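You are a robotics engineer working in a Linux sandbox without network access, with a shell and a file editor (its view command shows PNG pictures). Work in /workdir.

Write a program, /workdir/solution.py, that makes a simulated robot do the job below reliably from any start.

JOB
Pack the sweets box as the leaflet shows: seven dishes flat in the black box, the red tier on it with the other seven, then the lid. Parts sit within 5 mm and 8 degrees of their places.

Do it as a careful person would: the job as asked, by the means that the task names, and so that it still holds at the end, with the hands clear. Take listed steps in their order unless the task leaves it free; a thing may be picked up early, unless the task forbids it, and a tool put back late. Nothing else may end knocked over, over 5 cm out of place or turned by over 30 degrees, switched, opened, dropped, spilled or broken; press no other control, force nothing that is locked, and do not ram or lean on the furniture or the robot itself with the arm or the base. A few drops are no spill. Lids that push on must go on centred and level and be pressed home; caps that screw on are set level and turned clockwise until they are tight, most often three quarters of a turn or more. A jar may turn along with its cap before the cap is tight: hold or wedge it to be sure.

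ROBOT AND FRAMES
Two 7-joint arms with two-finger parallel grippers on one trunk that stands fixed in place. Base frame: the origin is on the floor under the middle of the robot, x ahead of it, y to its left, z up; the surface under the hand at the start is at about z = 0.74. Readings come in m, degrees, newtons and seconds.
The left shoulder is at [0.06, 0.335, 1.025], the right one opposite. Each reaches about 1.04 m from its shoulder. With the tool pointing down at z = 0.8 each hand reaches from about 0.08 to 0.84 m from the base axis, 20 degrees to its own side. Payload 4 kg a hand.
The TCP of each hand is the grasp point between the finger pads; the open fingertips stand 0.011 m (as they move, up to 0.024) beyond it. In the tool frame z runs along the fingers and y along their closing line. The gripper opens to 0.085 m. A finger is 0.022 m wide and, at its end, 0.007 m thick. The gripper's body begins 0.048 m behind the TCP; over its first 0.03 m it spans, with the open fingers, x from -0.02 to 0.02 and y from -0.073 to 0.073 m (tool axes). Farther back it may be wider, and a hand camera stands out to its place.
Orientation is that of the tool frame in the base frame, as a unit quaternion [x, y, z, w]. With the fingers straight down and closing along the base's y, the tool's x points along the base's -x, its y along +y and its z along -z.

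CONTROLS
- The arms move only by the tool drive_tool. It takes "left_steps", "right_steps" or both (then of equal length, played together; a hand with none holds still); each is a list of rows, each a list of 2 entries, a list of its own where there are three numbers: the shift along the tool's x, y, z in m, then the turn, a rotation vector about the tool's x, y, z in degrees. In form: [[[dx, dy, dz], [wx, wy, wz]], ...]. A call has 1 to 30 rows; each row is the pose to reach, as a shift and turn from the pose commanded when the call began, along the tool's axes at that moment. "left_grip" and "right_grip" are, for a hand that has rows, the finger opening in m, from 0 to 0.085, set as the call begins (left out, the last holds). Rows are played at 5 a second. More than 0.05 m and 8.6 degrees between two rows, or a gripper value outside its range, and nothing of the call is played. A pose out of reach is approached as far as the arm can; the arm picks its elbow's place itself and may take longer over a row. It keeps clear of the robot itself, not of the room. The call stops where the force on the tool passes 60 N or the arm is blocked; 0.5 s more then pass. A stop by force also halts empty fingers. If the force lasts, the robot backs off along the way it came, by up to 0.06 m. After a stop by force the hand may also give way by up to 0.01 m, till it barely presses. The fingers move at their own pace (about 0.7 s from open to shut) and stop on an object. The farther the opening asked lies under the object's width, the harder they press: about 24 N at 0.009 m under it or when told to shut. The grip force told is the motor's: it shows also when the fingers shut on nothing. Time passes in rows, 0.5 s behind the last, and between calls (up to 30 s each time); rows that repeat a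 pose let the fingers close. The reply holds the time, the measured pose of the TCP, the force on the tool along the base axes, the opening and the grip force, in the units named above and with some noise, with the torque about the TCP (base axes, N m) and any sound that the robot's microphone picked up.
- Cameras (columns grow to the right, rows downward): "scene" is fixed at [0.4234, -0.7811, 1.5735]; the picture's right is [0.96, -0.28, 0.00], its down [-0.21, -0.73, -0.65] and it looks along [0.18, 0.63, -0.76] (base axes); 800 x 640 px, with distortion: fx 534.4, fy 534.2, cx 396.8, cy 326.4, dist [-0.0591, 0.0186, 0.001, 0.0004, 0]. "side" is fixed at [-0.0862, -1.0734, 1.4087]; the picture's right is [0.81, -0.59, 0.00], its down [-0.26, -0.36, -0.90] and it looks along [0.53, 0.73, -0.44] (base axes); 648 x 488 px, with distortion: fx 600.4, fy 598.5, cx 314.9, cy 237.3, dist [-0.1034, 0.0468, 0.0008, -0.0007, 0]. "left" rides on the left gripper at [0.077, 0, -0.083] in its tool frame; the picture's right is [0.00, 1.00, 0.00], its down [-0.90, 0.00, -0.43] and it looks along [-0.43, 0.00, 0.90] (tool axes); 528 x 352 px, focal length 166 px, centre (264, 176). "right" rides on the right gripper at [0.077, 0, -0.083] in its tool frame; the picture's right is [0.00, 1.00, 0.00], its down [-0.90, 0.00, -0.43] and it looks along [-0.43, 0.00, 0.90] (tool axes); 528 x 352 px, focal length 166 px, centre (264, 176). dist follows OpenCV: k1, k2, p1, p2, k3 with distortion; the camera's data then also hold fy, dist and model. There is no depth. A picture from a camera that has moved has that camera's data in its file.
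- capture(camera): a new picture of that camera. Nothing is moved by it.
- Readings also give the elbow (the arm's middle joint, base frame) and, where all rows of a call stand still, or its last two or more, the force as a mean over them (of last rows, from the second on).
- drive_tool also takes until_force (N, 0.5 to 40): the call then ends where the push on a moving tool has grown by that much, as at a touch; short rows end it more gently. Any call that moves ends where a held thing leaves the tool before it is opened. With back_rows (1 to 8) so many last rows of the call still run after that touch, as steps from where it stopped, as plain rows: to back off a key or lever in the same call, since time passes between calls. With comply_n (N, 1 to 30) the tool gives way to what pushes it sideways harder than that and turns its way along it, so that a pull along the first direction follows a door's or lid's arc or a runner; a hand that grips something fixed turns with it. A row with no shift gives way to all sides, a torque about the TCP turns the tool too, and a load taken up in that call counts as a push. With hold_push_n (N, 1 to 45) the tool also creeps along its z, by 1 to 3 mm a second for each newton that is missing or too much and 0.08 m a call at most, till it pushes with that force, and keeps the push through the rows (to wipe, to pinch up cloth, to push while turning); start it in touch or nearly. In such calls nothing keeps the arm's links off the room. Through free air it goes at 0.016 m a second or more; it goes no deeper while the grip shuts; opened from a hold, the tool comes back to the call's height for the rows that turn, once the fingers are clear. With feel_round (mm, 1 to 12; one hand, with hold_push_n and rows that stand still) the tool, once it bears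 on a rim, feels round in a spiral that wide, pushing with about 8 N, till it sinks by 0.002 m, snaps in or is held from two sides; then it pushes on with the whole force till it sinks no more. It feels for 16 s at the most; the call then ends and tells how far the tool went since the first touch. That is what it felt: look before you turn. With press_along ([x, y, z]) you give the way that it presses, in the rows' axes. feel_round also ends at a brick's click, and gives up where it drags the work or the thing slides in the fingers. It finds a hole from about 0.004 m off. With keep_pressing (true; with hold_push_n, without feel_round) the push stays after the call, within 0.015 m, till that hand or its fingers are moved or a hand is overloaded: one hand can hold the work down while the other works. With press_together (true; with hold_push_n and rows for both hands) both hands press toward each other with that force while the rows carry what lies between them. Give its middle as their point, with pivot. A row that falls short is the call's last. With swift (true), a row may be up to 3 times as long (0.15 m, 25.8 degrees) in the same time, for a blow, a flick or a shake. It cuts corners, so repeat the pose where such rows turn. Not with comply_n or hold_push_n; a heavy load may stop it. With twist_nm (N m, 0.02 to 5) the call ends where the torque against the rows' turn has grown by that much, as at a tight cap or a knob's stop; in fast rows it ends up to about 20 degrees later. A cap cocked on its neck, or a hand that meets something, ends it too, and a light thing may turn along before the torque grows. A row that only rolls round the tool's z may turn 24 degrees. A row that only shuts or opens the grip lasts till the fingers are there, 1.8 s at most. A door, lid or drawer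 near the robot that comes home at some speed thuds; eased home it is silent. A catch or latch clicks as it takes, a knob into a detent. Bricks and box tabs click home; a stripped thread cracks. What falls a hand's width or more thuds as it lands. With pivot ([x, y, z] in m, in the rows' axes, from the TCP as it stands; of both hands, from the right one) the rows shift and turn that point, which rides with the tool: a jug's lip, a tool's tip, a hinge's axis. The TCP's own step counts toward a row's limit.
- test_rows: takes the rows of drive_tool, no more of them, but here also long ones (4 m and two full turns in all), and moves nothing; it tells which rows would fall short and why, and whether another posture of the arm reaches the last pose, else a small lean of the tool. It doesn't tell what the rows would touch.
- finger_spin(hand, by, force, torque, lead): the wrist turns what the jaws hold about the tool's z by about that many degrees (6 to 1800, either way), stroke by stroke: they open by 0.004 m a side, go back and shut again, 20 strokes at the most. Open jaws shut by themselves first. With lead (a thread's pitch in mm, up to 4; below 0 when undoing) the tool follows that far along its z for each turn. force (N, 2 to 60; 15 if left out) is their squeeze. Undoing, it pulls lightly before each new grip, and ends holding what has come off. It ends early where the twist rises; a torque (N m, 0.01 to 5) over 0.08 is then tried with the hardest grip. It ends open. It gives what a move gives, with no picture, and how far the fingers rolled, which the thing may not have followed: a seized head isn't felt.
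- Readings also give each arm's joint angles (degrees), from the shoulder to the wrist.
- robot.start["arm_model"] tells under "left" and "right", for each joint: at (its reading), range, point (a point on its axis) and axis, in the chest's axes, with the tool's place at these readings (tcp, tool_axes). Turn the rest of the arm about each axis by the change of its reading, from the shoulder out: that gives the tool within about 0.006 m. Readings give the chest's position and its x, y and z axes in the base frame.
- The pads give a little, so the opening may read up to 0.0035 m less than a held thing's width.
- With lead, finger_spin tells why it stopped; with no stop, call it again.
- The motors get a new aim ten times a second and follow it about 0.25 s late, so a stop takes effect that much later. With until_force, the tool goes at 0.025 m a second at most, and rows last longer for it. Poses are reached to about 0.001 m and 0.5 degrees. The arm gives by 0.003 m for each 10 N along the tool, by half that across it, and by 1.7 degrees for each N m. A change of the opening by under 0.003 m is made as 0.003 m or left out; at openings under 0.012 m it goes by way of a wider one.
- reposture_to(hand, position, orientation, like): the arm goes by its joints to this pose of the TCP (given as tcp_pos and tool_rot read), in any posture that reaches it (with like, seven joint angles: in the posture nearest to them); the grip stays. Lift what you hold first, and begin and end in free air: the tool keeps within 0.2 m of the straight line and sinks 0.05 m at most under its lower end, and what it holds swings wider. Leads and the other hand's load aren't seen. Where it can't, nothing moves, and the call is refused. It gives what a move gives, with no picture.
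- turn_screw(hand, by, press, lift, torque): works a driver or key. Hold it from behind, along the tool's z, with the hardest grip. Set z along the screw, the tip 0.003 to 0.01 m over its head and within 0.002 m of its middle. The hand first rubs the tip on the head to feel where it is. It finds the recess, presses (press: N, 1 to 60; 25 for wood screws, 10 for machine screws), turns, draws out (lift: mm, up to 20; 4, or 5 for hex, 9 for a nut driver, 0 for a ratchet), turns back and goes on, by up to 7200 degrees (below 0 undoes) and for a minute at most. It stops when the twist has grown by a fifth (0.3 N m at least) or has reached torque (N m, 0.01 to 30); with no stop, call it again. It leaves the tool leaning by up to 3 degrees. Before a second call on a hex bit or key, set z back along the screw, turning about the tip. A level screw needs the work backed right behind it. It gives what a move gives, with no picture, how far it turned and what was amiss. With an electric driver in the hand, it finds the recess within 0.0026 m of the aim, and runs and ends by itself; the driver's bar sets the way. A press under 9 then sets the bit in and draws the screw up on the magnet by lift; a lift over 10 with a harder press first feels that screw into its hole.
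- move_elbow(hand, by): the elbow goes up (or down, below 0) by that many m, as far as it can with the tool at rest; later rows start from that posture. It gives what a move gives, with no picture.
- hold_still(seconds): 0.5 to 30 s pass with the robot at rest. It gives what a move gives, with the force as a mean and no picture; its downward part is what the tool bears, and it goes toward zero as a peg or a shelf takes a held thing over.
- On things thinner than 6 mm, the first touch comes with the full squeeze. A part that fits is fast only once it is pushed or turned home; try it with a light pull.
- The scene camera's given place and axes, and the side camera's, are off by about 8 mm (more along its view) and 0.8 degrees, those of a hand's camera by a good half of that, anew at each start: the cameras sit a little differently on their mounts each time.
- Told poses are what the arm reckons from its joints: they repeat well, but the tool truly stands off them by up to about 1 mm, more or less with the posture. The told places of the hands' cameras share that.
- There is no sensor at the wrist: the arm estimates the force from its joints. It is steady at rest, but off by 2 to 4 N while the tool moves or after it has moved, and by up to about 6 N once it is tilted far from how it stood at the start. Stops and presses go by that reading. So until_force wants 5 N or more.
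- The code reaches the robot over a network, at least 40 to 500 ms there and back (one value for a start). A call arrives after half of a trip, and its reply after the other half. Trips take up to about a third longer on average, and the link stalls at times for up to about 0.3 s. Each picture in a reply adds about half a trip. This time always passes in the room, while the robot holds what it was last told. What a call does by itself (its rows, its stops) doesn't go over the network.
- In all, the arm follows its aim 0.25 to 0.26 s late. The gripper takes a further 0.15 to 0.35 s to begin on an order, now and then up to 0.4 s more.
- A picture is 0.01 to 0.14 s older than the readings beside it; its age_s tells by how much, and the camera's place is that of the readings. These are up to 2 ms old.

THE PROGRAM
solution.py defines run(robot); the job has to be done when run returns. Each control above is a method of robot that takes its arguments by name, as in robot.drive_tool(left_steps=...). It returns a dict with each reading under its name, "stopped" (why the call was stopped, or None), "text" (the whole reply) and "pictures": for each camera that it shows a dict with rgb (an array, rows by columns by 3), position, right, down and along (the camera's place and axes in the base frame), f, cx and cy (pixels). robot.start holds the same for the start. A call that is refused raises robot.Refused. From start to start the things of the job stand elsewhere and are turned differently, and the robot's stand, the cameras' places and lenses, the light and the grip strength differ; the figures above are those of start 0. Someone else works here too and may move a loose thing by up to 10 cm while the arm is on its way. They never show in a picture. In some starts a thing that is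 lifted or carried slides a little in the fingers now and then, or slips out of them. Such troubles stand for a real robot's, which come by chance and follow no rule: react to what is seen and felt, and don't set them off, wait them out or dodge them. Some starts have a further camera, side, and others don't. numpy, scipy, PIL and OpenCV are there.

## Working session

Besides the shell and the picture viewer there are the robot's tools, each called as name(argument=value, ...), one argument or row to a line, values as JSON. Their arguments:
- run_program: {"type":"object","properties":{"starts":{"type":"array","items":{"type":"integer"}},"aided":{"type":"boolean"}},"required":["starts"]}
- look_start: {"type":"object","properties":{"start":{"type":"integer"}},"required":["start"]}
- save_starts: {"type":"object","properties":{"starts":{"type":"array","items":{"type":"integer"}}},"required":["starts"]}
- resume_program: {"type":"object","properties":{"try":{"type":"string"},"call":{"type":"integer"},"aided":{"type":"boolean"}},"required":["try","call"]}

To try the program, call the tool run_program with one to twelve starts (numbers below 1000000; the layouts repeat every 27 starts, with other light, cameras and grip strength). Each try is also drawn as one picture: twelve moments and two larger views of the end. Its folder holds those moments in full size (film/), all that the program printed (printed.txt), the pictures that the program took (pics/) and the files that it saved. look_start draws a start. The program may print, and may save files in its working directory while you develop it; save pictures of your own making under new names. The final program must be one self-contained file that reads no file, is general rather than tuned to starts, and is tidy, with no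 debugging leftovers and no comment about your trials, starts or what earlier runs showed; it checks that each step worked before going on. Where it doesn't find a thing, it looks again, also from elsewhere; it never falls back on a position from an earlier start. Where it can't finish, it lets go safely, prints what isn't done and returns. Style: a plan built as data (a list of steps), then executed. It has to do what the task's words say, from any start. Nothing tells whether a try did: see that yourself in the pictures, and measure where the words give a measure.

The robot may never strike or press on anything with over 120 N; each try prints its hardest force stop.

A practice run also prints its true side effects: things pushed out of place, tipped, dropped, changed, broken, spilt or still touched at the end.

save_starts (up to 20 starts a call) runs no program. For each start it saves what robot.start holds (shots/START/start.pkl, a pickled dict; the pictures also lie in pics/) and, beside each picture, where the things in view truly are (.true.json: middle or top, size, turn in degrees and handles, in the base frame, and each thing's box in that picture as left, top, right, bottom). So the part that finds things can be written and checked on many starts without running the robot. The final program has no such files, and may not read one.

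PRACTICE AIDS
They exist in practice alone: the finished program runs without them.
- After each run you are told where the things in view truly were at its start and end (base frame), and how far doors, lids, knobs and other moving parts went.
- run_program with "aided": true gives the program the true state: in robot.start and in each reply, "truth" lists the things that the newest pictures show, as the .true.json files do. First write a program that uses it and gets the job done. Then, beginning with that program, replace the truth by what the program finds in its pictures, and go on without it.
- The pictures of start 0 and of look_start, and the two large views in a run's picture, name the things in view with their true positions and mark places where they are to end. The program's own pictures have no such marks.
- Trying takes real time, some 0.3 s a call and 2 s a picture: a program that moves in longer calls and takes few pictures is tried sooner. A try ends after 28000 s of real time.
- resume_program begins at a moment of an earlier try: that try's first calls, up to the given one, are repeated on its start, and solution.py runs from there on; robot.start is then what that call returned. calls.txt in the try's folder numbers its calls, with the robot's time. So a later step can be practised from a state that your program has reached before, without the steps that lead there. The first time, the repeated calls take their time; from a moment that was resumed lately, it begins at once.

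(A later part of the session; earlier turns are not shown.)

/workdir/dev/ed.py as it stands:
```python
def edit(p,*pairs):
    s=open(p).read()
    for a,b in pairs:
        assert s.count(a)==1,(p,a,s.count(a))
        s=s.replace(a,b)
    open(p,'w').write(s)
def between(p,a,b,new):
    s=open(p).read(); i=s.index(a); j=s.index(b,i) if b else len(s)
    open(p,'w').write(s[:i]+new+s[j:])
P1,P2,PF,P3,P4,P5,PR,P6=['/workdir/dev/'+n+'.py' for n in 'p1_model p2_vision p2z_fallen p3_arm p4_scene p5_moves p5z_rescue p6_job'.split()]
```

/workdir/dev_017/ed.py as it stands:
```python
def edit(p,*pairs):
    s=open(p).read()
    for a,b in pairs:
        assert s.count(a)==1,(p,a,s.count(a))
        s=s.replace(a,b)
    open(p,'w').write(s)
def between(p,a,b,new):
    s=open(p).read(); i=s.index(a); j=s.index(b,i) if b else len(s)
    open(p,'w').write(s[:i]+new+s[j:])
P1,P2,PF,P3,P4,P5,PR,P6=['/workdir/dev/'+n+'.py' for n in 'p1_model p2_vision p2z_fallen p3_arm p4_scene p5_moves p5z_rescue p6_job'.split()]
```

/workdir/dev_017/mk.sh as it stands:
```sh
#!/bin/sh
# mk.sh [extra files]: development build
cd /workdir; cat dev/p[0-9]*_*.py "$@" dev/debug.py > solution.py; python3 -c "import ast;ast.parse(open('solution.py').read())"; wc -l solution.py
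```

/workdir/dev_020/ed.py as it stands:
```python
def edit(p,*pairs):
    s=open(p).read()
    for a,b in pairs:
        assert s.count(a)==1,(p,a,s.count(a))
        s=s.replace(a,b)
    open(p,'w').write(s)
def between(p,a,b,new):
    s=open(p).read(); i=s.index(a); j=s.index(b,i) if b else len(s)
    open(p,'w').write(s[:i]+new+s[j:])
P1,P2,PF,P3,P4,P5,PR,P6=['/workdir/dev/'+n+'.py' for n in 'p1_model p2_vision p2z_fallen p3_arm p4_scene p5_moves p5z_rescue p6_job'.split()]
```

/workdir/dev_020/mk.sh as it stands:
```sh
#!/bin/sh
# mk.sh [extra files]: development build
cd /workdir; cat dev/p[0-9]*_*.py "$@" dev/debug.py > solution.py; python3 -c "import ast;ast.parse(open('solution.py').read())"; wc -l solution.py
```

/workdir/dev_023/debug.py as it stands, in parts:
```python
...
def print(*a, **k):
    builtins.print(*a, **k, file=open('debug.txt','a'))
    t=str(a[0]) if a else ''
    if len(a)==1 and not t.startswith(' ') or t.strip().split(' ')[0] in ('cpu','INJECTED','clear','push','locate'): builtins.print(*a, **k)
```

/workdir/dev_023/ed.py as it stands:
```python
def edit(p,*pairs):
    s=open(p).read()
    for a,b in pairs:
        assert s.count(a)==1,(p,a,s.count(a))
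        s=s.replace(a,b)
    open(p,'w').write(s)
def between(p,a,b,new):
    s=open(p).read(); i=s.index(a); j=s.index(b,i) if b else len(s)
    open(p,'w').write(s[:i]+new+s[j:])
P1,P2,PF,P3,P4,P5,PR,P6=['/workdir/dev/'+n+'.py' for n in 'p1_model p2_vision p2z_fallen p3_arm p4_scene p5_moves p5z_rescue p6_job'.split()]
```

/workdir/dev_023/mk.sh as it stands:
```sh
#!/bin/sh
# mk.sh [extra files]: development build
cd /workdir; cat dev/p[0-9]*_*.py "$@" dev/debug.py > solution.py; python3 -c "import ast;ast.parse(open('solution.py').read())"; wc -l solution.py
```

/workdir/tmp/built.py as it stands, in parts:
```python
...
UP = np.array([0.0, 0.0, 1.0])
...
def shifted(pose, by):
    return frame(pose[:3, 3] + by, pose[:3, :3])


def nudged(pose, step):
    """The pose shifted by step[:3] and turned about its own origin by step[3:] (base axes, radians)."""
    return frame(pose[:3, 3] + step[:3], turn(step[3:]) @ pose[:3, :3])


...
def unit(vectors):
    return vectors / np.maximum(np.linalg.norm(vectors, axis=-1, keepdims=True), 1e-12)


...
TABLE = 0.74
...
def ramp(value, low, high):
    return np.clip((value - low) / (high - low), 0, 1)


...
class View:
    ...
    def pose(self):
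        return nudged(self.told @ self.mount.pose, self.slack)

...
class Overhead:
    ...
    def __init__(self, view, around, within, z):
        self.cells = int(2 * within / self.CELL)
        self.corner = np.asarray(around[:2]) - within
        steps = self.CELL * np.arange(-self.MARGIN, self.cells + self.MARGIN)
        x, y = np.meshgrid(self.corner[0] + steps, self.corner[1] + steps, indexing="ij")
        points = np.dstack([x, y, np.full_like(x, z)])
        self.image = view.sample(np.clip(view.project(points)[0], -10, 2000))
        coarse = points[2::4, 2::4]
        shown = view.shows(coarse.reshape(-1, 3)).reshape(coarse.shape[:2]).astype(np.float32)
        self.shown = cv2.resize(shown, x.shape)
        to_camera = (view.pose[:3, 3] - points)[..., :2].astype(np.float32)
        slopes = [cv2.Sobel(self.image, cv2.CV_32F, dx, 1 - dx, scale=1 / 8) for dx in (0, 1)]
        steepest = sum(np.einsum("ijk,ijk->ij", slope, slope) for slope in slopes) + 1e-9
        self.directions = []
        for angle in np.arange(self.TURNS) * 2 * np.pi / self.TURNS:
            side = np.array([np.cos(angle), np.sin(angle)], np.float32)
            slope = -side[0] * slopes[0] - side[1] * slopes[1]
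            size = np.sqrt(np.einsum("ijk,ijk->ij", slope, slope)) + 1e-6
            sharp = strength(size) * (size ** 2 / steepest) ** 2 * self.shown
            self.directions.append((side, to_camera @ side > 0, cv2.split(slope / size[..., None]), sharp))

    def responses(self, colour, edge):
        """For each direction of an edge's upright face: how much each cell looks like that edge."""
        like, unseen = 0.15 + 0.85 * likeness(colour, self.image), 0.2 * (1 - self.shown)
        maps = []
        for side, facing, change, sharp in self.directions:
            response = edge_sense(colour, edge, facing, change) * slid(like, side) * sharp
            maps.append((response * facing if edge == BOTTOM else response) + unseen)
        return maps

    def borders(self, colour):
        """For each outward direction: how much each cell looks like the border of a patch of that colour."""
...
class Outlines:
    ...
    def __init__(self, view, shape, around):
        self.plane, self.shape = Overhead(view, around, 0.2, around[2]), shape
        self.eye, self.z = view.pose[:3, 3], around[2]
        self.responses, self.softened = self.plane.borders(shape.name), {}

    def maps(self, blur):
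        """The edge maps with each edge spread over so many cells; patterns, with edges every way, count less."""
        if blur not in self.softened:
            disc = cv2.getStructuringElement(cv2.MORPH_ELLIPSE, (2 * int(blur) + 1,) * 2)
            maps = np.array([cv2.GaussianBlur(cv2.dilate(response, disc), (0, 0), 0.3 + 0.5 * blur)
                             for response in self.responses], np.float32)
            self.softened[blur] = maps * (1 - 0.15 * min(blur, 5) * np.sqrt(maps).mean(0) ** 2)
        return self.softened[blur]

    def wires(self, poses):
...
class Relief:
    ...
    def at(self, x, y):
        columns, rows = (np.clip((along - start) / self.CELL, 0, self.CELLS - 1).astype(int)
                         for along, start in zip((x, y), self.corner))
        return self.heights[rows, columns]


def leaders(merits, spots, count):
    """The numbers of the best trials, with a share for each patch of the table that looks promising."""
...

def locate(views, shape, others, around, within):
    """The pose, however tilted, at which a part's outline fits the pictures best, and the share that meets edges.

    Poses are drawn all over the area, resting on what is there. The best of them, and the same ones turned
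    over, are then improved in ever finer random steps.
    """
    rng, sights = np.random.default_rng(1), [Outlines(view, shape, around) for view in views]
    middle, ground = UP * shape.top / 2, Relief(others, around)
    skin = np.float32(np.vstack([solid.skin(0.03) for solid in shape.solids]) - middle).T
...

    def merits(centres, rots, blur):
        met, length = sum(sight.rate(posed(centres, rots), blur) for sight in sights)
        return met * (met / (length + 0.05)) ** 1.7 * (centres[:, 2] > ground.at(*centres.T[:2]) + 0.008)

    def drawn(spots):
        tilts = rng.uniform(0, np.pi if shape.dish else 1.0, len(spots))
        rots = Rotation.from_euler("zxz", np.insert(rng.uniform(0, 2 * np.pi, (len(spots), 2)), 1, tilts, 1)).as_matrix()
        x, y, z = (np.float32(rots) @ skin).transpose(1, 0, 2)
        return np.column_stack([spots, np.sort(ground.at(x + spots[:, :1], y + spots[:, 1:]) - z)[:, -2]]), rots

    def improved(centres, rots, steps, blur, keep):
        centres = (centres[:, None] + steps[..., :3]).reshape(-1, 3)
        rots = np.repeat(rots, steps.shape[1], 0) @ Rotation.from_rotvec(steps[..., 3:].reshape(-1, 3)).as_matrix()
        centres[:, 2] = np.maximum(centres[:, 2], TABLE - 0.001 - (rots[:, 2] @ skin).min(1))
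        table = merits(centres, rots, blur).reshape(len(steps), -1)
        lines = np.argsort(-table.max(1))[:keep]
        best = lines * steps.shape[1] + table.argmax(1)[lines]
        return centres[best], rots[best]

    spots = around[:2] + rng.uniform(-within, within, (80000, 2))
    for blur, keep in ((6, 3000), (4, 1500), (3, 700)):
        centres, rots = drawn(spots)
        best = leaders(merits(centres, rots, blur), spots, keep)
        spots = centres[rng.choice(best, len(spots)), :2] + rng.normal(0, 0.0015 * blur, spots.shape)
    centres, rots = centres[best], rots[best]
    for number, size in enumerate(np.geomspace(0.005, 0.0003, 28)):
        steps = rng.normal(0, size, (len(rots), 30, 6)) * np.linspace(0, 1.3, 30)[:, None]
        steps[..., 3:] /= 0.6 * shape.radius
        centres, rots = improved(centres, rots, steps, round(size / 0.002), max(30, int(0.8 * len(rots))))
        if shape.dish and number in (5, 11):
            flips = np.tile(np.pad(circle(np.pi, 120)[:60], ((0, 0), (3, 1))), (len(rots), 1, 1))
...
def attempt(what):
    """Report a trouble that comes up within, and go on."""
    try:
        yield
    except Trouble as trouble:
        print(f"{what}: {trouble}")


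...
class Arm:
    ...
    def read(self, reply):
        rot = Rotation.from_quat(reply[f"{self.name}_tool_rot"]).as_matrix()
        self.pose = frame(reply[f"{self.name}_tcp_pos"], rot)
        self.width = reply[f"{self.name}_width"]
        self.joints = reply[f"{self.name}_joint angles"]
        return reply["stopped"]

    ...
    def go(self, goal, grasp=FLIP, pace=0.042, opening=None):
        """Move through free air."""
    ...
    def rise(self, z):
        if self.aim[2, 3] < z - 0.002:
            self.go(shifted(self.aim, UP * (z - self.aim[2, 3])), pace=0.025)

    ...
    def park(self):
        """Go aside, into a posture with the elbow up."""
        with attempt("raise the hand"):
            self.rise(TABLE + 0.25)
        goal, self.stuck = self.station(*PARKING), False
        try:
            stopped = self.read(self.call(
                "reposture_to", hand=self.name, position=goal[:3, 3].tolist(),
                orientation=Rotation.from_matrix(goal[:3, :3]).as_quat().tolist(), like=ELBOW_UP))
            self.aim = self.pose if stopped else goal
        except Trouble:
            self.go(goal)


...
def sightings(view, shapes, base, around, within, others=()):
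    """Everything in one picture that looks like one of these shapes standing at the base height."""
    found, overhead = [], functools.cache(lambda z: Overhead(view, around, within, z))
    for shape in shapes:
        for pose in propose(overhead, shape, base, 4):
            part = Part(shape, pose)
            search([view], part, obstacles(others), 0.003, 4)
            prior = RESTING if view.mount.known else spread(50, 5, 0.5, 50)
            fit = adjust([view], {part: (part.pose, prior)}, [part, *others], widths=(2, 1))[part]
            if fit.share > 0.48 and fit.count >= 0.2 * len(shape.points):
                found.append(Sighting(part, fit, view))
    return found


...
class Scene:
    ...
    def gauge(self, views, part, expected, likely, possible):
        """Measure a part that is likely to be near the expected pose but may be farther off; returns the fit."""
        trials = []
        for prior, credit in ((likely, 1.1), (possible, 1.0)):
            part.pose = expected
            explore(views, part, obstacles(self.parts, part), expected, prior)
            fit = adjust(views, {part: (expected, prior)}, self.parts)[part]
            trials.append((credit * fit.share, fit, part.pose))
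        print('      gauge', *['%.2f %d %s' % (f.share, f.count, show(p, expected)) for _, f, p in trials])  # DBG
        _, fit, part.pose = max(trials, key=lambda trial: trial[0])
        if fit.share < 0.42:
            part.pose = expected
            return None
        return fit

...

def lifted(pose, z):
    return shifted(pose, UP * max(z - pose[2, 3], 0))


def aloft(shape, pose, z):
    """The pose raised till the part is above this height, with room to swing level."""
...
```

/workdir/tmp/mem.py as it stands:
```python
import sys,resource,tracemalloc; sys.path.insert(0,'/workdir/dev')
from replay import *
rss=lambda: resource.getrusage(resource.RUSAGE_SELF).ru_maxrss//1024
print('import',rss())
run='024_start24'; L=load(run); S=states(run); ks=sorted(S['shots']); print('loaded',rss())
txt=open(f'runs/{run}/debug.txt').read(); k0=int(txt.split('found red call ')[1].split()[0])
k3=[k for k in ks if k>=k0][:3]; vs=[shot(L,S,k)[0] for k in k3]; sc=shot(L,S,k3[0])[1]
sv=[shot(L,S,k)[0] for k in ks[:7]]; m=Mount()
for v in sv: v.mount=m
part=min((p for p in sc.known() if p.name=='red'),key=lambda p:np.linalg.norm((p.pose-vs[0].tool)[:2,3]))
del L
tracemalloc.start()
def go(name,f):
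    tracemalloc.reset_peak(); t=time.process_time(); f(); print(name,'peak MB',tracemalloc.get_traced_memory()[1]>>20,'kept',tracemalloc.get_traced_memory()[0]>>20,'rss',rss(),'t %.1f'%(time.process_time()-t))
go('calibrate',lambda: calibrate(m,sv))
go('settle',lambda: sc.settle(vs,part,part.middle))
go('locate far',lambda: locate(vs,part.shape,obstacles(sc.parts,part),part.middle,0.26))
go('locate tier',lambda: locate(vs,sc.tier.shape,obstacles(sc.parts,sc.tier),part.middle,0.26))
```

```bash
cd /workdir && export OMP_NUM_THREADS=1; python3 - <<'EOF'
import sys; sys.path.insert(0,'/workdir/dev')
from ed import *
edit(P2,('''        to_camera = (view.pose[:3, 3] - points)[..., :2].astype(np.float32)
        slopes =''','''        self.to_camera = (view.pose[:3, 3] - points)[..., :2].astype(np.float32)

    def changes(self):
        """For each direction: where it faces the camera, the colour's change against it, and how sharp that is."""
        slopes ='''),
('''        self.directions = []
''',''),
('''            self.directions.append((side, to_camera @ side > 0, cv2.split(slope / size[..., None]), sharp))
''','''            yield side, self.to_camera @ side > 0, cv2.split(slope / size[..., None]), sharp

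    @functools.cached_property
    def directions(self):
        return list(self.changes())
'''),
('''        for side, facing, change, sharp in self.directions:
            inside =''','''        for side, facing, change, sharp in self.changes():
            inside ='''))
edit(P4,('functools.cache(lambda z: Overhead','functools.lru_cache(1)(lambda z: Overhead'))
edit(PF,('''        self.responses, self.softened = self.plane.borders(shape.name), {}
''','''        self.responses, self.blur, self.softened = self.plane.borders(shape.name), None, None
'''),
('''        if blur not in self.softened:
''','''        if blur != self.blur:
'''),
('''            self.softened[blur] = maps * (1 - 0.15 * min(blur, 5) * np.sqrt(maps).mean(0) ** 2)
        return self.softened[blur]
''','''            self.blur, self.softened = blur, maps * (1 - 0.15 * min(blur, 5) * np.sqrt(maps).mean(0) ** 2)
        return self.softened
'''),
('''def locate(views''','''def in_batches(function):
    """Make a function of long arrays work through them piece by piece, to spare memory."""
    def batched(*arrays, **options):
        return np.concatenate([function(*(array[first:first + 2000] for array in arrays), **options)
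                               for first in range(0, len(arrays[0]), 2000)])
    return batched


def locate(views'''),
('''    def merits(centres, rots, blur):''','''    @in_batches
    def merits(centres, rots, blur):'''),
('''    def drawn(spots):
''','''    @in_batches
    def rested(spots, rots):
        x, y, z = (np.float32(rots) @ skin).transpose(1, 0, 2)
        return np.column_stack([spots, np.sort(ground.at(x + spots[:, :1], y + spots[:, 1:]) - z)[:, -2]])

    def drawn(spots):
'''),
('''        x, y, z = (np.float32(rots) @ skin).transpose(1, 0, 2)
        return np.column_stack([spots, np.sort(ground.at(x + spots[:, :1], y + spots[:, 1:]) - z)[:, -2]]), rots
''','''        return rested(spots, rots), rots
'''),
('table = merits(centres, rots, blur)','table = merits(centres, rots, blur=blur)'),
('leaders(merits(centres, rots, blur)','leaders(merits(centres, rots, blur=blur)'))
EOF
python3 tmp/mem.py; for r in 18 21 24; do echo "== $r"; grep -B4 -A4 -E "no room at|do not hold|fell short" runs/024_start$r/debug.txt | cut -c1-125; done
```

```text
import 93
loaded 156
calibrate peak MB 145 kept 0 rss 317 t 34.4
   settle red tilt 1 share 0.82 [0.45  0.308 0.754]
   settle refined tilt 0.2 share 0.90 [0.45  0.307 0.754]
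   settle refined tilt 0.2 share 0.90 [0.45  0.307 0.754]
settle peak MB 96 kept 0 rss 317 t 6.2
locate far peak MB 96 kept 0 rss 317 t 6.2
locate tier peak MB 127 kept 0 rss 344 t 6.1
== 18
   down False [0.7 -0.5 1.6 -0.1 0.0 0.3] call 80
      gauge 0.96 124 [0.4 -0.9 0.1 0.0 0.0 -0.0] 0.97 124 [0.5 -0.6 0.5 0.1 0.2 -0.1]
   after [0.4 -0.9 0.1 0.0 0.0 -0.0]
put the green dish into the box right True 5.5 tilt 0 call 83
raise the hand: the left arm fell short
   pick off [-1.6 -0.3 -0.3 0.0 0.1 0.2]
      gauge 0.78 132 [-0.5 0.6 0.1 0.1 0.1 -0.7] 0.78 132 [-0.7 0.9 0.0 0.8 0.5 -0.9]
   target off [-0.4 -0.4 -0.1 -0.1 -0.1 0.6] 0.62 169 [0.28 0.19 0.13]
   down False [-0.0 0.2 1.1 -0.0 0.1 -0.3] call 95
--
      gauge 0.74 727 [0.4 0.2 0.7 0.1 -0.0 -0.1] 0.74 727 [0.4 0.2 0.9 0.1 -0.0 -0.1]
   after [0.4 0.2 0.7 0.1 -0.0 -0.1]
put the purple dish into the tier right True 0.3 tilt 0 call 173
   pick off [-0.2 2.3 -0.6 -0.0 0.0 0.1]
move the purple part: the fingers do not hold it
   settle purple tilt 1 share 0.66 [ 0.518 -0.664  0.753]
   settle refined tilt 2.6 share 0.04 [ 0.556 -0.609  0.758]
   settle refined tilt 0.2 share 0.74 [ 0.517 -0.664  0.753]
put the purple dish into the tier right True 0.4 tilt 0 call 187
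== 21
put the yellow dish into the box left True 7.6 tilt 0 call 102
   pick off [-0.4 -0.3 0.0 0.1 -0.0 -0.2]
      gauge 0.73 82 [-0.0 -0.6 0.5 0.3 0.0 -0.2] 0.80 83 [0.3 -1.5 3.3 1.9 -0.1 -0.4]
   target off [-1.3 2.8 -3.4 -1.9 0.1 0.5] 0.72 249 [0.08 0.14 0.06]
move the yellow part: the hand has no room at its place
      gauge 0.71 83 [0.1 -0.1 -0.2 0.0 -0.0 -0.1] 0.68 82 [-0.2 -0.4 -1.2 -1.5 0.3 0.2]
   target off [-0.1 0.1 0.2 -0.0 0.0 0.1] None
put the yellow dish into the box right True 6.8 tilt 0 call 121
   pick off [-1.4 0.9 0.2 -0.0 -0.1 -0.5]
--
      gauge 0.72 138 [0.4 -0.1 -0.0 -0.0 0.0 0.1] 0.73 138 [-0.2 0.4 0.9 0.3 0.9 -0.0]
   after [0.4 -0.1 -0.0 -0.0 0.0 0.1]
put the teal dish into the tier right True 0.4 tilt 0 call 247
   pick off [0.5 1.6 -0.2 -0.0 0.0 0.1]
move the teal part: the fingers do not hold it
   settle teal tilt 1 share 0.88 [ 0.523 -0.498  0.754]
   settle refined tilt 0.4 share 0.05 [ 0.47  -0.471  0.753]
   settle refined tilt 0.3 share 0.95 [ 0.523 -0.498  0.753]
put the teal dish into the tier right True 0.2 tilt 0 call 261
== 24
put the yellow dish into the box left True 6.2 tilt 0 call 123
   pick off [-0.7 -0.6 -0.5 0.2 0.0 -0.2]
      gauge 0.74 82 [-0.2 -0.4 0.6 0.3 0.1 -0.1] 0.82 82 [-0.2 -0.4 2.4 2.5 0.3 -0.3]
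   target off [-0.8 2.0 -2.5 -2.5 -0.3 0.3] 0.73 217 [0.12 0.12 0.06]
move the yellow part: the hand has no room at its place
      gauge 0.76 82 [0.0 0.1 -0.2 0.0 -0.0 0.4] 0.69 82 [0.2 -1.5 -0.6 -2.7 -0.4 0.2]
   target off [0.0 -0.0 0.2 -0.0 0.0 -0.4] None
put the yellow dish into the box left True 6.1 tilt 0 call 142
   pick off [-0.7 0.3 -0.2 0.1 0.0 0.0]
```

```bash
cd /workdir && python3 - <<'EOF'
import glob,re
n=0
for fn in sorted(glob.glob('runs/01[6-9]*/debug.txt')+glob.glob('runs/02[14]*/debug.txt')):
    T=open(fn).read().split('\n'); kind=''
    for i,l in enumerate(T):
        if l.startswith('put '): kind=' '.join(l.split()[2:4])
        if l.startswith('clear'): kind='CLEAR'
        if 'gauge' in l and 'target off' in T[i+1] and kind!='CLEAR':
            n+=1; m=re.findall(r'(\d\.\d\d) (\d+) \[([^\]]*)\]',l); a,b=float(m[0][0]),float(m[1][0])
            if b>1.095*a: print(fn[5:16],kind[:7],l.strip()[6:],'|',next((t.strip()[:42] for t in T[i+2:i+9] if t.strip().startswith(('after','move'))),''))
print(n)
EOF
```

```text
021_start15 pink di 0.64 78 [0.5 -0.2 0.5 -0.4 -0.1 0.2] 0.71 93 [0.5 -0.9 1.0 -1.9 -0.4 0.2] | after [-0.4 -0.4 0.3 -0.1 -0.0 0.2]
021_start17 the lid 0.53 116 [-1.6 1.5 0.3 0.8 -0.5 -3.6] 0.85 117 [-0.2 2.6 -4.9 3.1 -2.2 -2.8] | after [-0.4 -0.1 0.2 -0.0 0.0 0.1]
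024_start20 yellow  0.48 21 [0.2 0.0 0.0 0.0 -0.1 -0.3] 0.54 22 [1.2 0.1 1.1 0.2 -1.4 -0.3] | after [-0.6 -0.2 0.1 -0.0 0.0 0.4]
024_start20 the lid 0.74 116 [0.8 -0.6 1.2 -0.0 -0.5 0.3] 0.83 115 [-0.3 0.2 1.9 -0.6 -0.3 0.5] | after [0.1 -0.6 0.5 0.1 0.2 0.1]
024_start21 yellow  0.73 82 [-0.0 -0.6 0.5 0.3 0.0 -0.2] 0.80 83 [0.3 -1.5 3.3 1.9 -0.1 -0.4] | move the yellow part: the hand has no room
024_start21 yellow  0.83 42 [-1.5 -1.3 -0.5 -0.0 0.1 -2.5] 0.92 40 [-0.7 -0.5 -4.2 0.2 0.1 -2.8] | after [0.9 0.2 -0.1 0.0 0.0 -0.8]
024_start24 yellow  0.74 82 [-0.2 -0.4 0.6 0.3 0.1 -0.1] 0.82 82 [-0.2 -0.4 2.4 2.5 0.3 -0.3] | move the yellow part: the hand has no room
024_start24 the lid 0.59 114 [-3.2 -2.3 -0.6 -0.6 0.0 -1.2] 0.82 116 [-1.3 -0.2 -6.0 1.2 0.1 -0.5] | after [-0.1 0.5 0.3 0.1 0.2 -0.1]
261
```

```bash
cd /workdir && export OMP_NUM_THREADS=1; python3 - <<'EOF'
import sys; sys.path.insert(0,'/workdir/dev')
from ed import *
edit(P4,('''        """Measure a part that is likely to be near the expected pose but may be farther off; returns the fit."""
''','''        """Measure a part that is likely to be near the expected pose but may be farther off; returns the fit.

        A held part may well have slid down, but hardly up.
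        """
'''),
('''            trials.append((credit * fit.share, fit, part.pose))
''','''            doubt = 0.15 * (part is self.held) * ramp((part.pose - expected)[2, 3], 0.0007, 0.002)
            trials.append((credit * fit.share - doubt, fit, part.pose))
'''))
edit(P5,('''def lifted(pose, z):
    return shifted(pose, UP * max(z - pose[2, 3], 0))


''',''))
edit(P1,('''def nudged(pose, step):''','''def lifted(pose, z):
    return shifted(pose, UP * max(z - pose[2, 3], 0))


def nudged(pose, step):'''))
edit(P3,('self.go(shifted(self.aim, UP * (z - self.aim[2, 3])), pace=0.025)','self.go(lifted(self.aim, z), pace=0.025)'),
('''        """Go aside, into a posture with the elbow up."""
        with attempt("raise the hand"):
            self.rise(TABLE + 0.25)
''','''        """Go up, drawing in if the arm is stretched, and then aside, into a posture with the elbow up."""
        high = lifted(self.aim, TABLE + 0.25)
        wrist = self.wrist(high)[0]
        with attempt("raise the hand"):
            self.go(shifted(high, min(0.7 - np.linalg.norm(wrist), 0) * unit(wrist * [1, 1, 0])), pace=0.025)
'''))
EOF
sh dev/mk.sh
```

```text
2138 solution.py
```

run_program(
  starts=[19,28,30,31,34,52],
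)

```text
start 19: the program ran to its end; ended at 815 s after 339 calls; force stops 0; side effects: none; picture: runs/025_start19/film.png
truly, at the start (base frame, m): sweets box middle [0.587, -0.04, 0.769], turned -103.0 degrees; upper tier middle [0.818, 0.126, 0.772], turned -93.0 degrees; sweets box lid middle [0.818, -0.166, 0.759], turned -99.0 degrees; red red date dish middle [0.615, 0.425, 0.762], turned 172.0 degrees; red red date dish middle [0.498, 0.222, 0.762], turned 88.0 degrees; green pumpkin seed dish middle [0.664, 0.132, 0.762], turned 3.0 degrees; blue dried plum dish middle [0.545, 0.11, 0.762], turned -1.0 degrees; white lotus seed dish middle [0.652, 0.258, 0.762], turned 13.0 degrees; yellow candied ginger dish middle [0.582, 0.177, 0.762], turned -6.0 degrees; yellow candied ginger dish middle [0.766, 0.284, 0.762], turned -7.0 degrees; teal melon seed dish middle [0.439, -0.493, 0.762], turned -87.0 degrees; teal melon seed dish middle [0.793, -0.337, 0.762], turned -45.0 degrees; purple longan dish middle [0.77, -0.488, 0.762], turned -108.0 degrees; purple longan dish middle [0.469, -0.26, 0.762], turned 154.0 degrees; pink peanut dish middle [0.525, -0.405, 0.762], turned 86.0 degrees; pink peanut dish middle [0.631, -0.207, 0.762], turned -10.0 degrees
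truly, at the end (base frame, m): sweets box middle [0.587, -0.04, 0.769], turned -103.0 degrees; upper tier middle [0.587, -0.04, 0.824], turned -103.0 degrees; sweets box lid middle [0.587, -0.039, 0.869], turned -103.0 degrees; red red date dish middle [0.631, -0.049, 0.768], turned -103.0 degrees; red red date dish middle [0.598, 0.003, 0.768], turned -13.0 degrees; green pumpkin seed dish middle [0.534, -0.074, 0.768], turned -103.0 degrees; blue dried plum dish middle [0.53, -0.005, 0.768], turned 75.0 degrees; white lotus seed dish middle [0.578, -0.082, 0.768], turned -12.0 degrees; yellow candied ginger dish middle [0.616, -0.113, 0.768], turned -13.0 degrees; yellow candied ginger dish middle [0.565, -0.035, 0.768], turned -102.0 degrees; teal melon seed dish middle [0.617, -0.102, 0.826], turned -103.0 degrees; teal melon seed dish middle [0.558, 0.024, 0.826], turned 77.0 degrees; purple longan dish middle [0.533, -0.084, 0.826], turned 77.0 degrees; purple longan dish middle [0.642, 0.005, 0.826], turned -102.0 degrees; pink peanut dish middle [0.527, -0.026, 0.826], turned 77.0 degrees; pink peanut dish middle [0.65, -0.052, 0.826], turned -103.0 degrees
move the purple part: the fingers do not hold it
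move the teal part: the right arm was stopped in row 11 (right hand): the held thing left the tool; the commanded pose is now the measured one
   locate teal tilt 16 share 0.86 [ 0.702 -0.261  0.747] call 257
The box is packed.
cpu 77 calls 340 pictures 86

start 28: the program ran to its end; ended at 947 s after 364 calls; force stops 0; side effects: none; picture: runs/025_start28/film.png
truly, at the start (base frame, m): sweets box middle [0.576, -0.021, 0.769], turned -85.0 degrees; upper tier middle [0.84, 0.108, 0.772], turned -90.0 degrees; sweets box lid middle [0.837, -0.121, 0.759], turned -90.0 degrees; red red date dish middle [0.555, 0.45, 0.762], turned -165.0 degrees; red red date dish middle [0.506, 0.282, 0.762], turned 90.0 degrees; green pumpkin seed dish middle [0.68, 0.179, 0.762], turned 15.0 degrees; blue dried plum dish middle [0.552, 0.142, 0.762], turned -9.0 degrees; white lotus seed dish middle [0.646, 0.317, 0.762], turned 129.0 degrees; yellow candied ginger dish middle [0.821, 0.457, 0.762], turned 74.0 degrees; yellow candied ginger dish middle [0.787, 0.312, 0.762], turned -32.0 degrees; teal melon seed dish middle [0.491, -0.379, 0.762], turned -154.0 degrees; teal melon seed dish middle [0.682, -0.188, 0.762], turned -5.0 degrees; purple longan dish middle [0.639, -0.307, 0.762], turned -88.0 degrees; purple longan dish middle [0.769, -0.434, 0.762], turned -50.0 degrees; pink peanut dish middle [0.845, -0.277, 0.762], turned -38.0 degrees; pink peanut dish middle [0.507, -0.192, 0.762], turned 33.0 degrees
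truly, at the end (base frame, m): sweets box middle [0.576, -0.021, 0.769], turned -85.0 degrees; upper tier middle [0.576, -0.021, 0.824], turned -85.0 degrees; sweets box lid middle [0.576, -0.02, 0.869], turned -85.0 degrees; red red date dish middle [0.621, -0.017, 0.768], turned -85.0 degrees; red red date dish middle [0.573, 0.023, 0.768], turned 4.0 degrees; green pumpkin seed dish middle [0.536, -0.07, 0.768], turned -85.0 degrees; blue dried plum dish middle [0.511, -0.005, 0.768], turned 95.0 degrees; white lotus seed dish middle [0.581, -0.063, 0.768], turned 95.0 degrees; yellow candied ginger dish middle [0.555, -0.022, 0.768], turned -86.0 degrees; yellow candied ginger dish middle [0.625, -0.082, 0.768], turned 4.0 degrees; teal melon seed dish middle [0.623, -0.071, 0.826], turned -86.0 degrees; teal melon seed dish middle [0.529, 0.031, 0.826], turned 94.0 degrees; purple longan dish middle [0.615, 0.038, 0.826], turned -85.0 degrees; purple longan dish middle [0.538, -0.079, 0.826], turned 95.0 degrees; pink peanut dish middle [0.515, -0.026, 0.826], turned 97.0 degrees; pink peanut dish middle [0.639, -0.015, 0.826], turned -85.0 degrees
move the blue part: the left arm was stopped in row 7 (left hand): the held thing left the tool; the commanded pose is now the measured one
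move the blue part: the left arm was stopped in row 5 (left hand): the held thing left the tool; the commanded pose is now the measured one
move the lid part: the right arm was stopped in row 8 (right hand): the held thing left the tool; the commanded pose is now the measured one
put on the lid: the right arm fell short
raise the hand: the right arm fell short
The box is packed.
cpu 75 calls 365 pictures 94

start 30: the program ran to its end; ended at 664 s after 282 calls; force stops 0; side effects: none; picture: runs/025_start30/film.png
truly, at the start (base frame, m): sweets box middle [0.574, 0.148, 0.769], turned -76.0 degrees; upper tier middle [0.791, 0.324, 0.772], turned -65.0 degrees; sweets box lid middle [0.849, 0.05, 0.759], turned -77.0 degrees; red red date dish middle [0.476, 0.588, 0.762], turned -153.0 degrees; red red date dish middle [0.417, 0.392, 0.762], turned 101.0 degrees; green pumpkin seed dish middle [0.617, 0.339, 0.762], turned 18.0 degrees; blue dried plum dish middle [0.475, 0.267, 0.762], turned 6.0 degrees; white lotus seed dish middle [0.555, 0.438, 0.762], turned -4.0 degrees; yellow candied ginger dish middle [0.525, 0.36, 0.762], turned 10.0 degrees; yellow candied ginger dish middle [0.689, 0.503, 0.762], turned -59.0 degrees; teal melon seed dish middle [0.558, -0.259, 0.762], turned -156.0 degrees; teal melon seed dish middle [0.731, -0.071, 0.762], turned 15.0 degrees; purple longan dish middle [0.778, -0.169, 0.762], turned 84.0 degrees; purple longan dish middle [0.702, -0.342, 0.762], turned 81.0 degrees; pink peanut dish middle [0.576, -0.105, 0.762], turned 86.0 degrees; pink peanut dish middle [0.653, -0.076, 0.762], turned 90.0 degrees
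truly, at the end (base frame, m): sweets box middle [0.576, 0.148, 0.769], turned -76.0 degrees; upper tier middle [0.576, 0.148, 0.824], turned -76.0 degrees; sweets box lid middle [0.575, 0.149, 0.869], turned -76.0 degrees; red red date dish middle [0.619, 0.159, 0.768], turned -76.0 degrees; red red date dish middle [0.565, 0.19, 0.768], turned 14.0 degrees; green pumpkin seed dish middle [0.543, 0.094, 0.768], turned -76.0 degrees; blue dried plum dish middle [0.509, 0.153, 0.768], turned 104.0 degrees; white lotus seed dish middle [0.588, 0.106, 0.768], turned 14.0 degrees; yellow candied ginger dish middle [0.633, 0.095, 0.768], turned 14.0 degrees; yellow candied ginger dish middle [0.555, 0.142, 0.768], turned -76.0 degrees; teal melon seed dish middle [0.521, 0.19, 0.826], turned 105.0 degrees; teal melon seed dish middle [0.631, 0.105, 0.826], turned -76.0 degrees; purple longan dish middle [0.548, 0.084, 0.826], turned 104.0 degrees; purple longan dish middle [0.603, 0.212, 0.826], turned -76.0 degrees; pink peanut dish middle [0.636, 0.165, 0.826], turned -76.0 degrees; pink peanut dish middle [0.515, 0.132, 0.826], turned 104.0 degrees
The box is packed.
cpu 48 calls 283 pictures 68

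start 31: the program ran to its end; ended at 679 s after 260 calls; force stops 0; side effects: none; picture: runs/025_start31/film.png
truly, at the start (base frame, m): sweets box middle [0.545, 0.026, 0.769], turned -96.0 degrees; upper tier middle [0.837, 0.051, 0.772], turned -102.0 degrees; sweets box lid middle [0.8, -0.162, 0.759], turned 178.0 degrees; red red date dish middle [0.625, 0.318, 0.762], turned -3.0 degrees; red red date dish middle [0.512, 0.296, 0.762], turned 82.0 degrees; green pumpkin seed dish middle [0.683, 0.202, 0.762], turned 1.0 degrees; blue dried plum dish middle [0.556, 0.159, 0.762], turned -10.0 degrees; white lotus seed dish middle [0.904, 0.243, 0.762], turned -92.0 degrees; yellow candied ginger dish middle [0.599, 0.226, 0.762], turned -9.0 degrees; yellow candied ginger dish middle [0.683, 0.451, 0.762], turned 135.0 degrees; teal melon seed dish middle [0.432, -0.378, 0.762], turned 134.0 degrees; teal melon seed dish middle [0.551, -0.142, 0.762], turned -100.0 degrees; purple longan dish middle [0.663, -0.382, 0.762], turned 169.0 degrees; purple longan dish middle [0.443, -0.234, 0.762], turned 39.0 degrees; pink peanut dish middle [0.531, -0.438, 0.762], turned 89.0 degrees; pink peanut dish middle [0.795, -0.356, 0.762], turned 104.0 degrees
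truly, at the end (base frame, m): sweets box middle [0.545, 0.026, 0.769], turned -96.0 degrees; upper tier middle [0.545, 0.025, 0.824], turned -96.0 degrees; sweets box lid middle [0.545, 0.026, 0.869], turned 174.0 degrees; red red date dish middle [0.59, 0.021, 0.768], turned -96.0 degrees; red red date dish middle [0.55, 0.069, 0.768], turned -6.0 degrees; green pumpkin seed dish middle [0.497, -0.014, 0.768], turned -96.0 degrees; blue dried plum dish middle [0.484, 0.054, 0.768], turned 85.0 degrees; white lotus seed dish middle [0.541, -0.017, 0.768], turned 172.0 degrees; yellow candied ginger dish middle [0.582, -0.044, 0.768], turned -6.0 degrees; yellow candied ginger dish middle [0.524, 0.029, 0.768], turned -95.0 degrees; teal melon seed dish middle [0.509, 0.085, 0.826], turned 84.0 degrees; teal melon seed dish middle [0.583, -0.033, 0.826], turned -96.0 degrees; purple longan dish middle [0.594, 0.076, 0.826], turned -96.0 degrees; purple longan dish middle [0.497, -0.025, 0.826], turned 84.0 degrees; pink peanut dish middle [0.607, 0.019, 0.826], turned -95.0 degrees; pink peanut dish middle [0.483, 0.031, 0.826], turned 84.0 degrees
The box is packed.
cpu 45 calls 261 pictures 68

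start 34: the program ran to its end; ended at 745 s after 319 calls; force stops 0; side effects: none; picture: runs/025_start34/film.png
truly, at the start (base frame, m): sweets box middle [0.586, -0.049, 0.769], turned -80.0 degrees; upper tier middle [0.851, 0.051, 0.772], turned -96.0 degrees; sweets box lid middle [0.82, -0.187, 0.759], turned -89.0 degrees; red red date dish middle [0.545, 0.473, 0.762], turned 165.0 degrees; red red date dish middle [0.489, 0.274, 0.762], turned 82.0 degrees; green pumpkin seed dish middle [0.665, 0.191, 0.762], turned -5.0 degrees; blue dried plum dish middle [0.527, 0.139, 0.762], turned 8.0 degrees; white lotus seed dish middle [0.827, 0.328, 0.762], turned 21.0 degrees; yellow candied ginger dish middle [0.833, 0.21, 0.762], turned 80.0 degrees; yellow candied ginger dish middle [0.591, 0.35, 0.762], turned 119.0 degrees; teal melon seed dish middle [0.485, -0.548, 0.762], turned -27.0 degrees; teal melon seed dish middle [0.694, -0.528, 0.762], turned -121.0 degrees; purple longan dish middle [0.62, -0.407, 0.762], turned 0.0 degrees; purple longan dish middle [0.49, -0.235, 0.762], turned -8.0 degrees; pink peanut dish middle [0.759, -0.328, 0.762], turned 165.0 degrees; pink peanut dish middle [0.635, -0.227, 0.762], turned 26.0 degrees
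truly, at the end (base frame, m): sweets box middle [0.586, -0.049, 0.769], turned -80.0 degrees; upper tier middle [0.587, -0.049, 0.824], turned -80.0 degrees; sweets box lid middle [0.587, -0.049, 0.869], turned -80.0 degrees; red red date dish middle [0.63, -0.042, 0.768], turned -80.0 degrees; red red date dish middle [0.58, -0.006, 0.768], turned 10.0 degrees; green pumpkin seed dish middle [0.55, -0.101, 0.768], turned -80.0 degrees; blue dried plum dish middle [0.52, -0.038, 0.768], turned 100.0 degrees; white lotus seed dish middle [0.593, -0.092, 0.768], turned 10.0 degrees; yellow candied ginger dish middle [0.564, -0.053, 0.768], turned -81.0 degrees; yellow candied ginger dish middle [0.639, -0.106, 0.768], turned 9.0 degrees; teal melon seed dish middle [0.638, -0.097, 0.826], turned -81.0 degrees; teal melon seed dish middle [0.536, -0.002, 0.826], turned 100.0 degrees; purple longan dish middle [0.554, -0.109, 0.826], turned 99.0 degrees; purple longan dish middle [0.62, 0.012, 0.826], turned -81.0 degrees; pink peanut dish middle [0.525, -0.059, 0.826], turned 99.0 degrees; pink peanut dish middle [0.649, -0.039, 0.826], turned -81.0 degrees
move the blue part: the left arm was stopped in row 5 (left hand): the held thing left the tool; the commanded pose is now the measured one
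move the purple part: the left arm was stopped in row 6 (left hand): the held thing left the tool; the commanded pose is now the measured one
The box is packed.
cpu 66 calls 320 pictures 82

start 52: the program ran to its end; ended at 677 s after 295 calls; force stops 0; side effects: none; picture: runs/025_start52/film.png
truly, at the start (base frame, m): sweets box middle [0.587, 0.05, 0.769], turned 4.0 degrees; upper tier middle [0.856, 0.222, 0.772], turned -82.0 degrees; sweets box lid middle [0.875, -0.013, 0.759], turned -88.0 degrees; red red date dish middle [0.597, 0.397, 0.762], turned 2.0 degrees; red red date dish middle [0.489, 0.361, 0.762], turned 93.0 degrees; green pumpkin seed dish middle [0.67, 0.298, 0.762], turned 4.0 degrees; blue dried plum dish middle [0.533, 0.196, 0.762], turned -13.0 degrees; white lotus seed dish middle [0.668, 0.558, 0.762], turned -147.0 degrees; yellow candied ginger dish middle [0.581, 0.289, 0.762], turned -1.0 degrees; yellow candied ginger dish middle [0.763, 0.43, 0.762], turned 41.0 degrees; teal melon seed dish middle [0.492, -0.281, 0.762], turned 16.0 degrees; teal melon seed dish middle [0.723, -0.194, 0.762], turned 1.0 degrees; purple longan dish middle [0.899, -0.209, 0.762], turned -102.0 degrees; purple longan dish middle [0.503, -0.163, 0.762], turned 5.0 degrees; pink peanut dish middle [0.695, -0.333, 0.762], turned 173.0 degrees; pink peanut dish middle [0.591, -0.129, 0.762], turned -1.0 degrees
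truly, at the end (base frame, m): sweets box middle [0.587, 0.05, 0.769], turned 4.0 degrees; upper tier middle [0.587, 0.049, 0.824], turned -87.0 degrees; sweets box lid middle [0.588, 0.05, 0.869], turned -87.0 degrees; red red date dish middle [0.632, 0.052, 0.768], turned -86.0 degrees; red red date dish middle [0.585, 0.093, 0.768], turned 4.0 degrees; green pumpkin seed dish middle [0.545, 0.002, 0.768], turned -86.0 degrees; blue dried plum dish middle [0.523, 0.067, 0.768], turned -86.0 degrees; white lotus seed dish middle [0.59, 0.007, 0.768], turned -176.0 degrees; yellow candied ginger dish middle [0.635, -0.013, 0.768], turned 3.0 degrees; yellow candied ginger dish middle [0.565, 0.047, 0.768], turned -87.0 degrees; teal melon seed dish middle [0.634, -0.003, 0.826], turned -87.0 degrees; teal melon seed dish middle [0.543, 0.102, 0.826], turned 93.0 degrees; purple longan dish middle [0.548, -0.008, 0.826], turned 94.0 degrees; purple longan dish middle [0.627, 0.107, 0.826], turned -86.0 degrees; pink peanut dish middle [0.524, 0.045, 0.826], turned 93.0 degrees; pink peanut dish middle [0.65, 0.053, 0.826], turned -87.0 degrees
move the yellow part: the fingers do not hold it
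The box is packed.
cpu 56 calls 296 pictures 75
```

```bash
cd /workdir; ls; ls runs | tail -20; cat dev/final.sh; wc -l dev/p*.py; cat runs/025_start28/printed.txt | head -40
```

```text
dev
dev_014
dev_016
dev_017
dev_020
dev_023
pics
runs
shots
solution.py
start0
tmp
022_start13
022_start3
022_start4
023_start13
023_start25
023_start3
024_start18
024_start19
024_start20
024_start21
024_start22
024_start23
024_start24
024_start26
025_start19
025_start28
025_start30
025_start31
025_start34
025_start52
#!/bin/sh
# final build: no debug lines, no recorder
cd /workdir; cat dev/p[0-9]*_*.py | grep -v '# DBG$' > solution.py; python3 -c "import ast;ast.parse(open('solution.py').read())"; wc -l solution.py
   359 dev/p1_model.py
   399 dev/p2_vision.py
   141 dev/p2z_fallen.py
   169 dev/p3_arm.py
   284 dev/p4_scene.py
   177 dev/p5_moves.py
   123 dev/p5z_rescue.py
   443 dev/p6_job.py
  2095 total
move the blue part: the left arm was stopped in row 7 (left hand): the held thing left the tool; the commanded pose is now the measured one
move the blue part: the left arm was stopped in row 5 (left hand): the held thing left the tool; the commanded pose is now the measured one
move the lid part: the right arm was stopped in row 8 (right hand): the held thing left the tool; the commanded pose is now the measured one
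put on the lid: the right arm fell short
raise the hand: the right arm fell short
The box is packed.
cpu 75 calls 365 pictures 94
```

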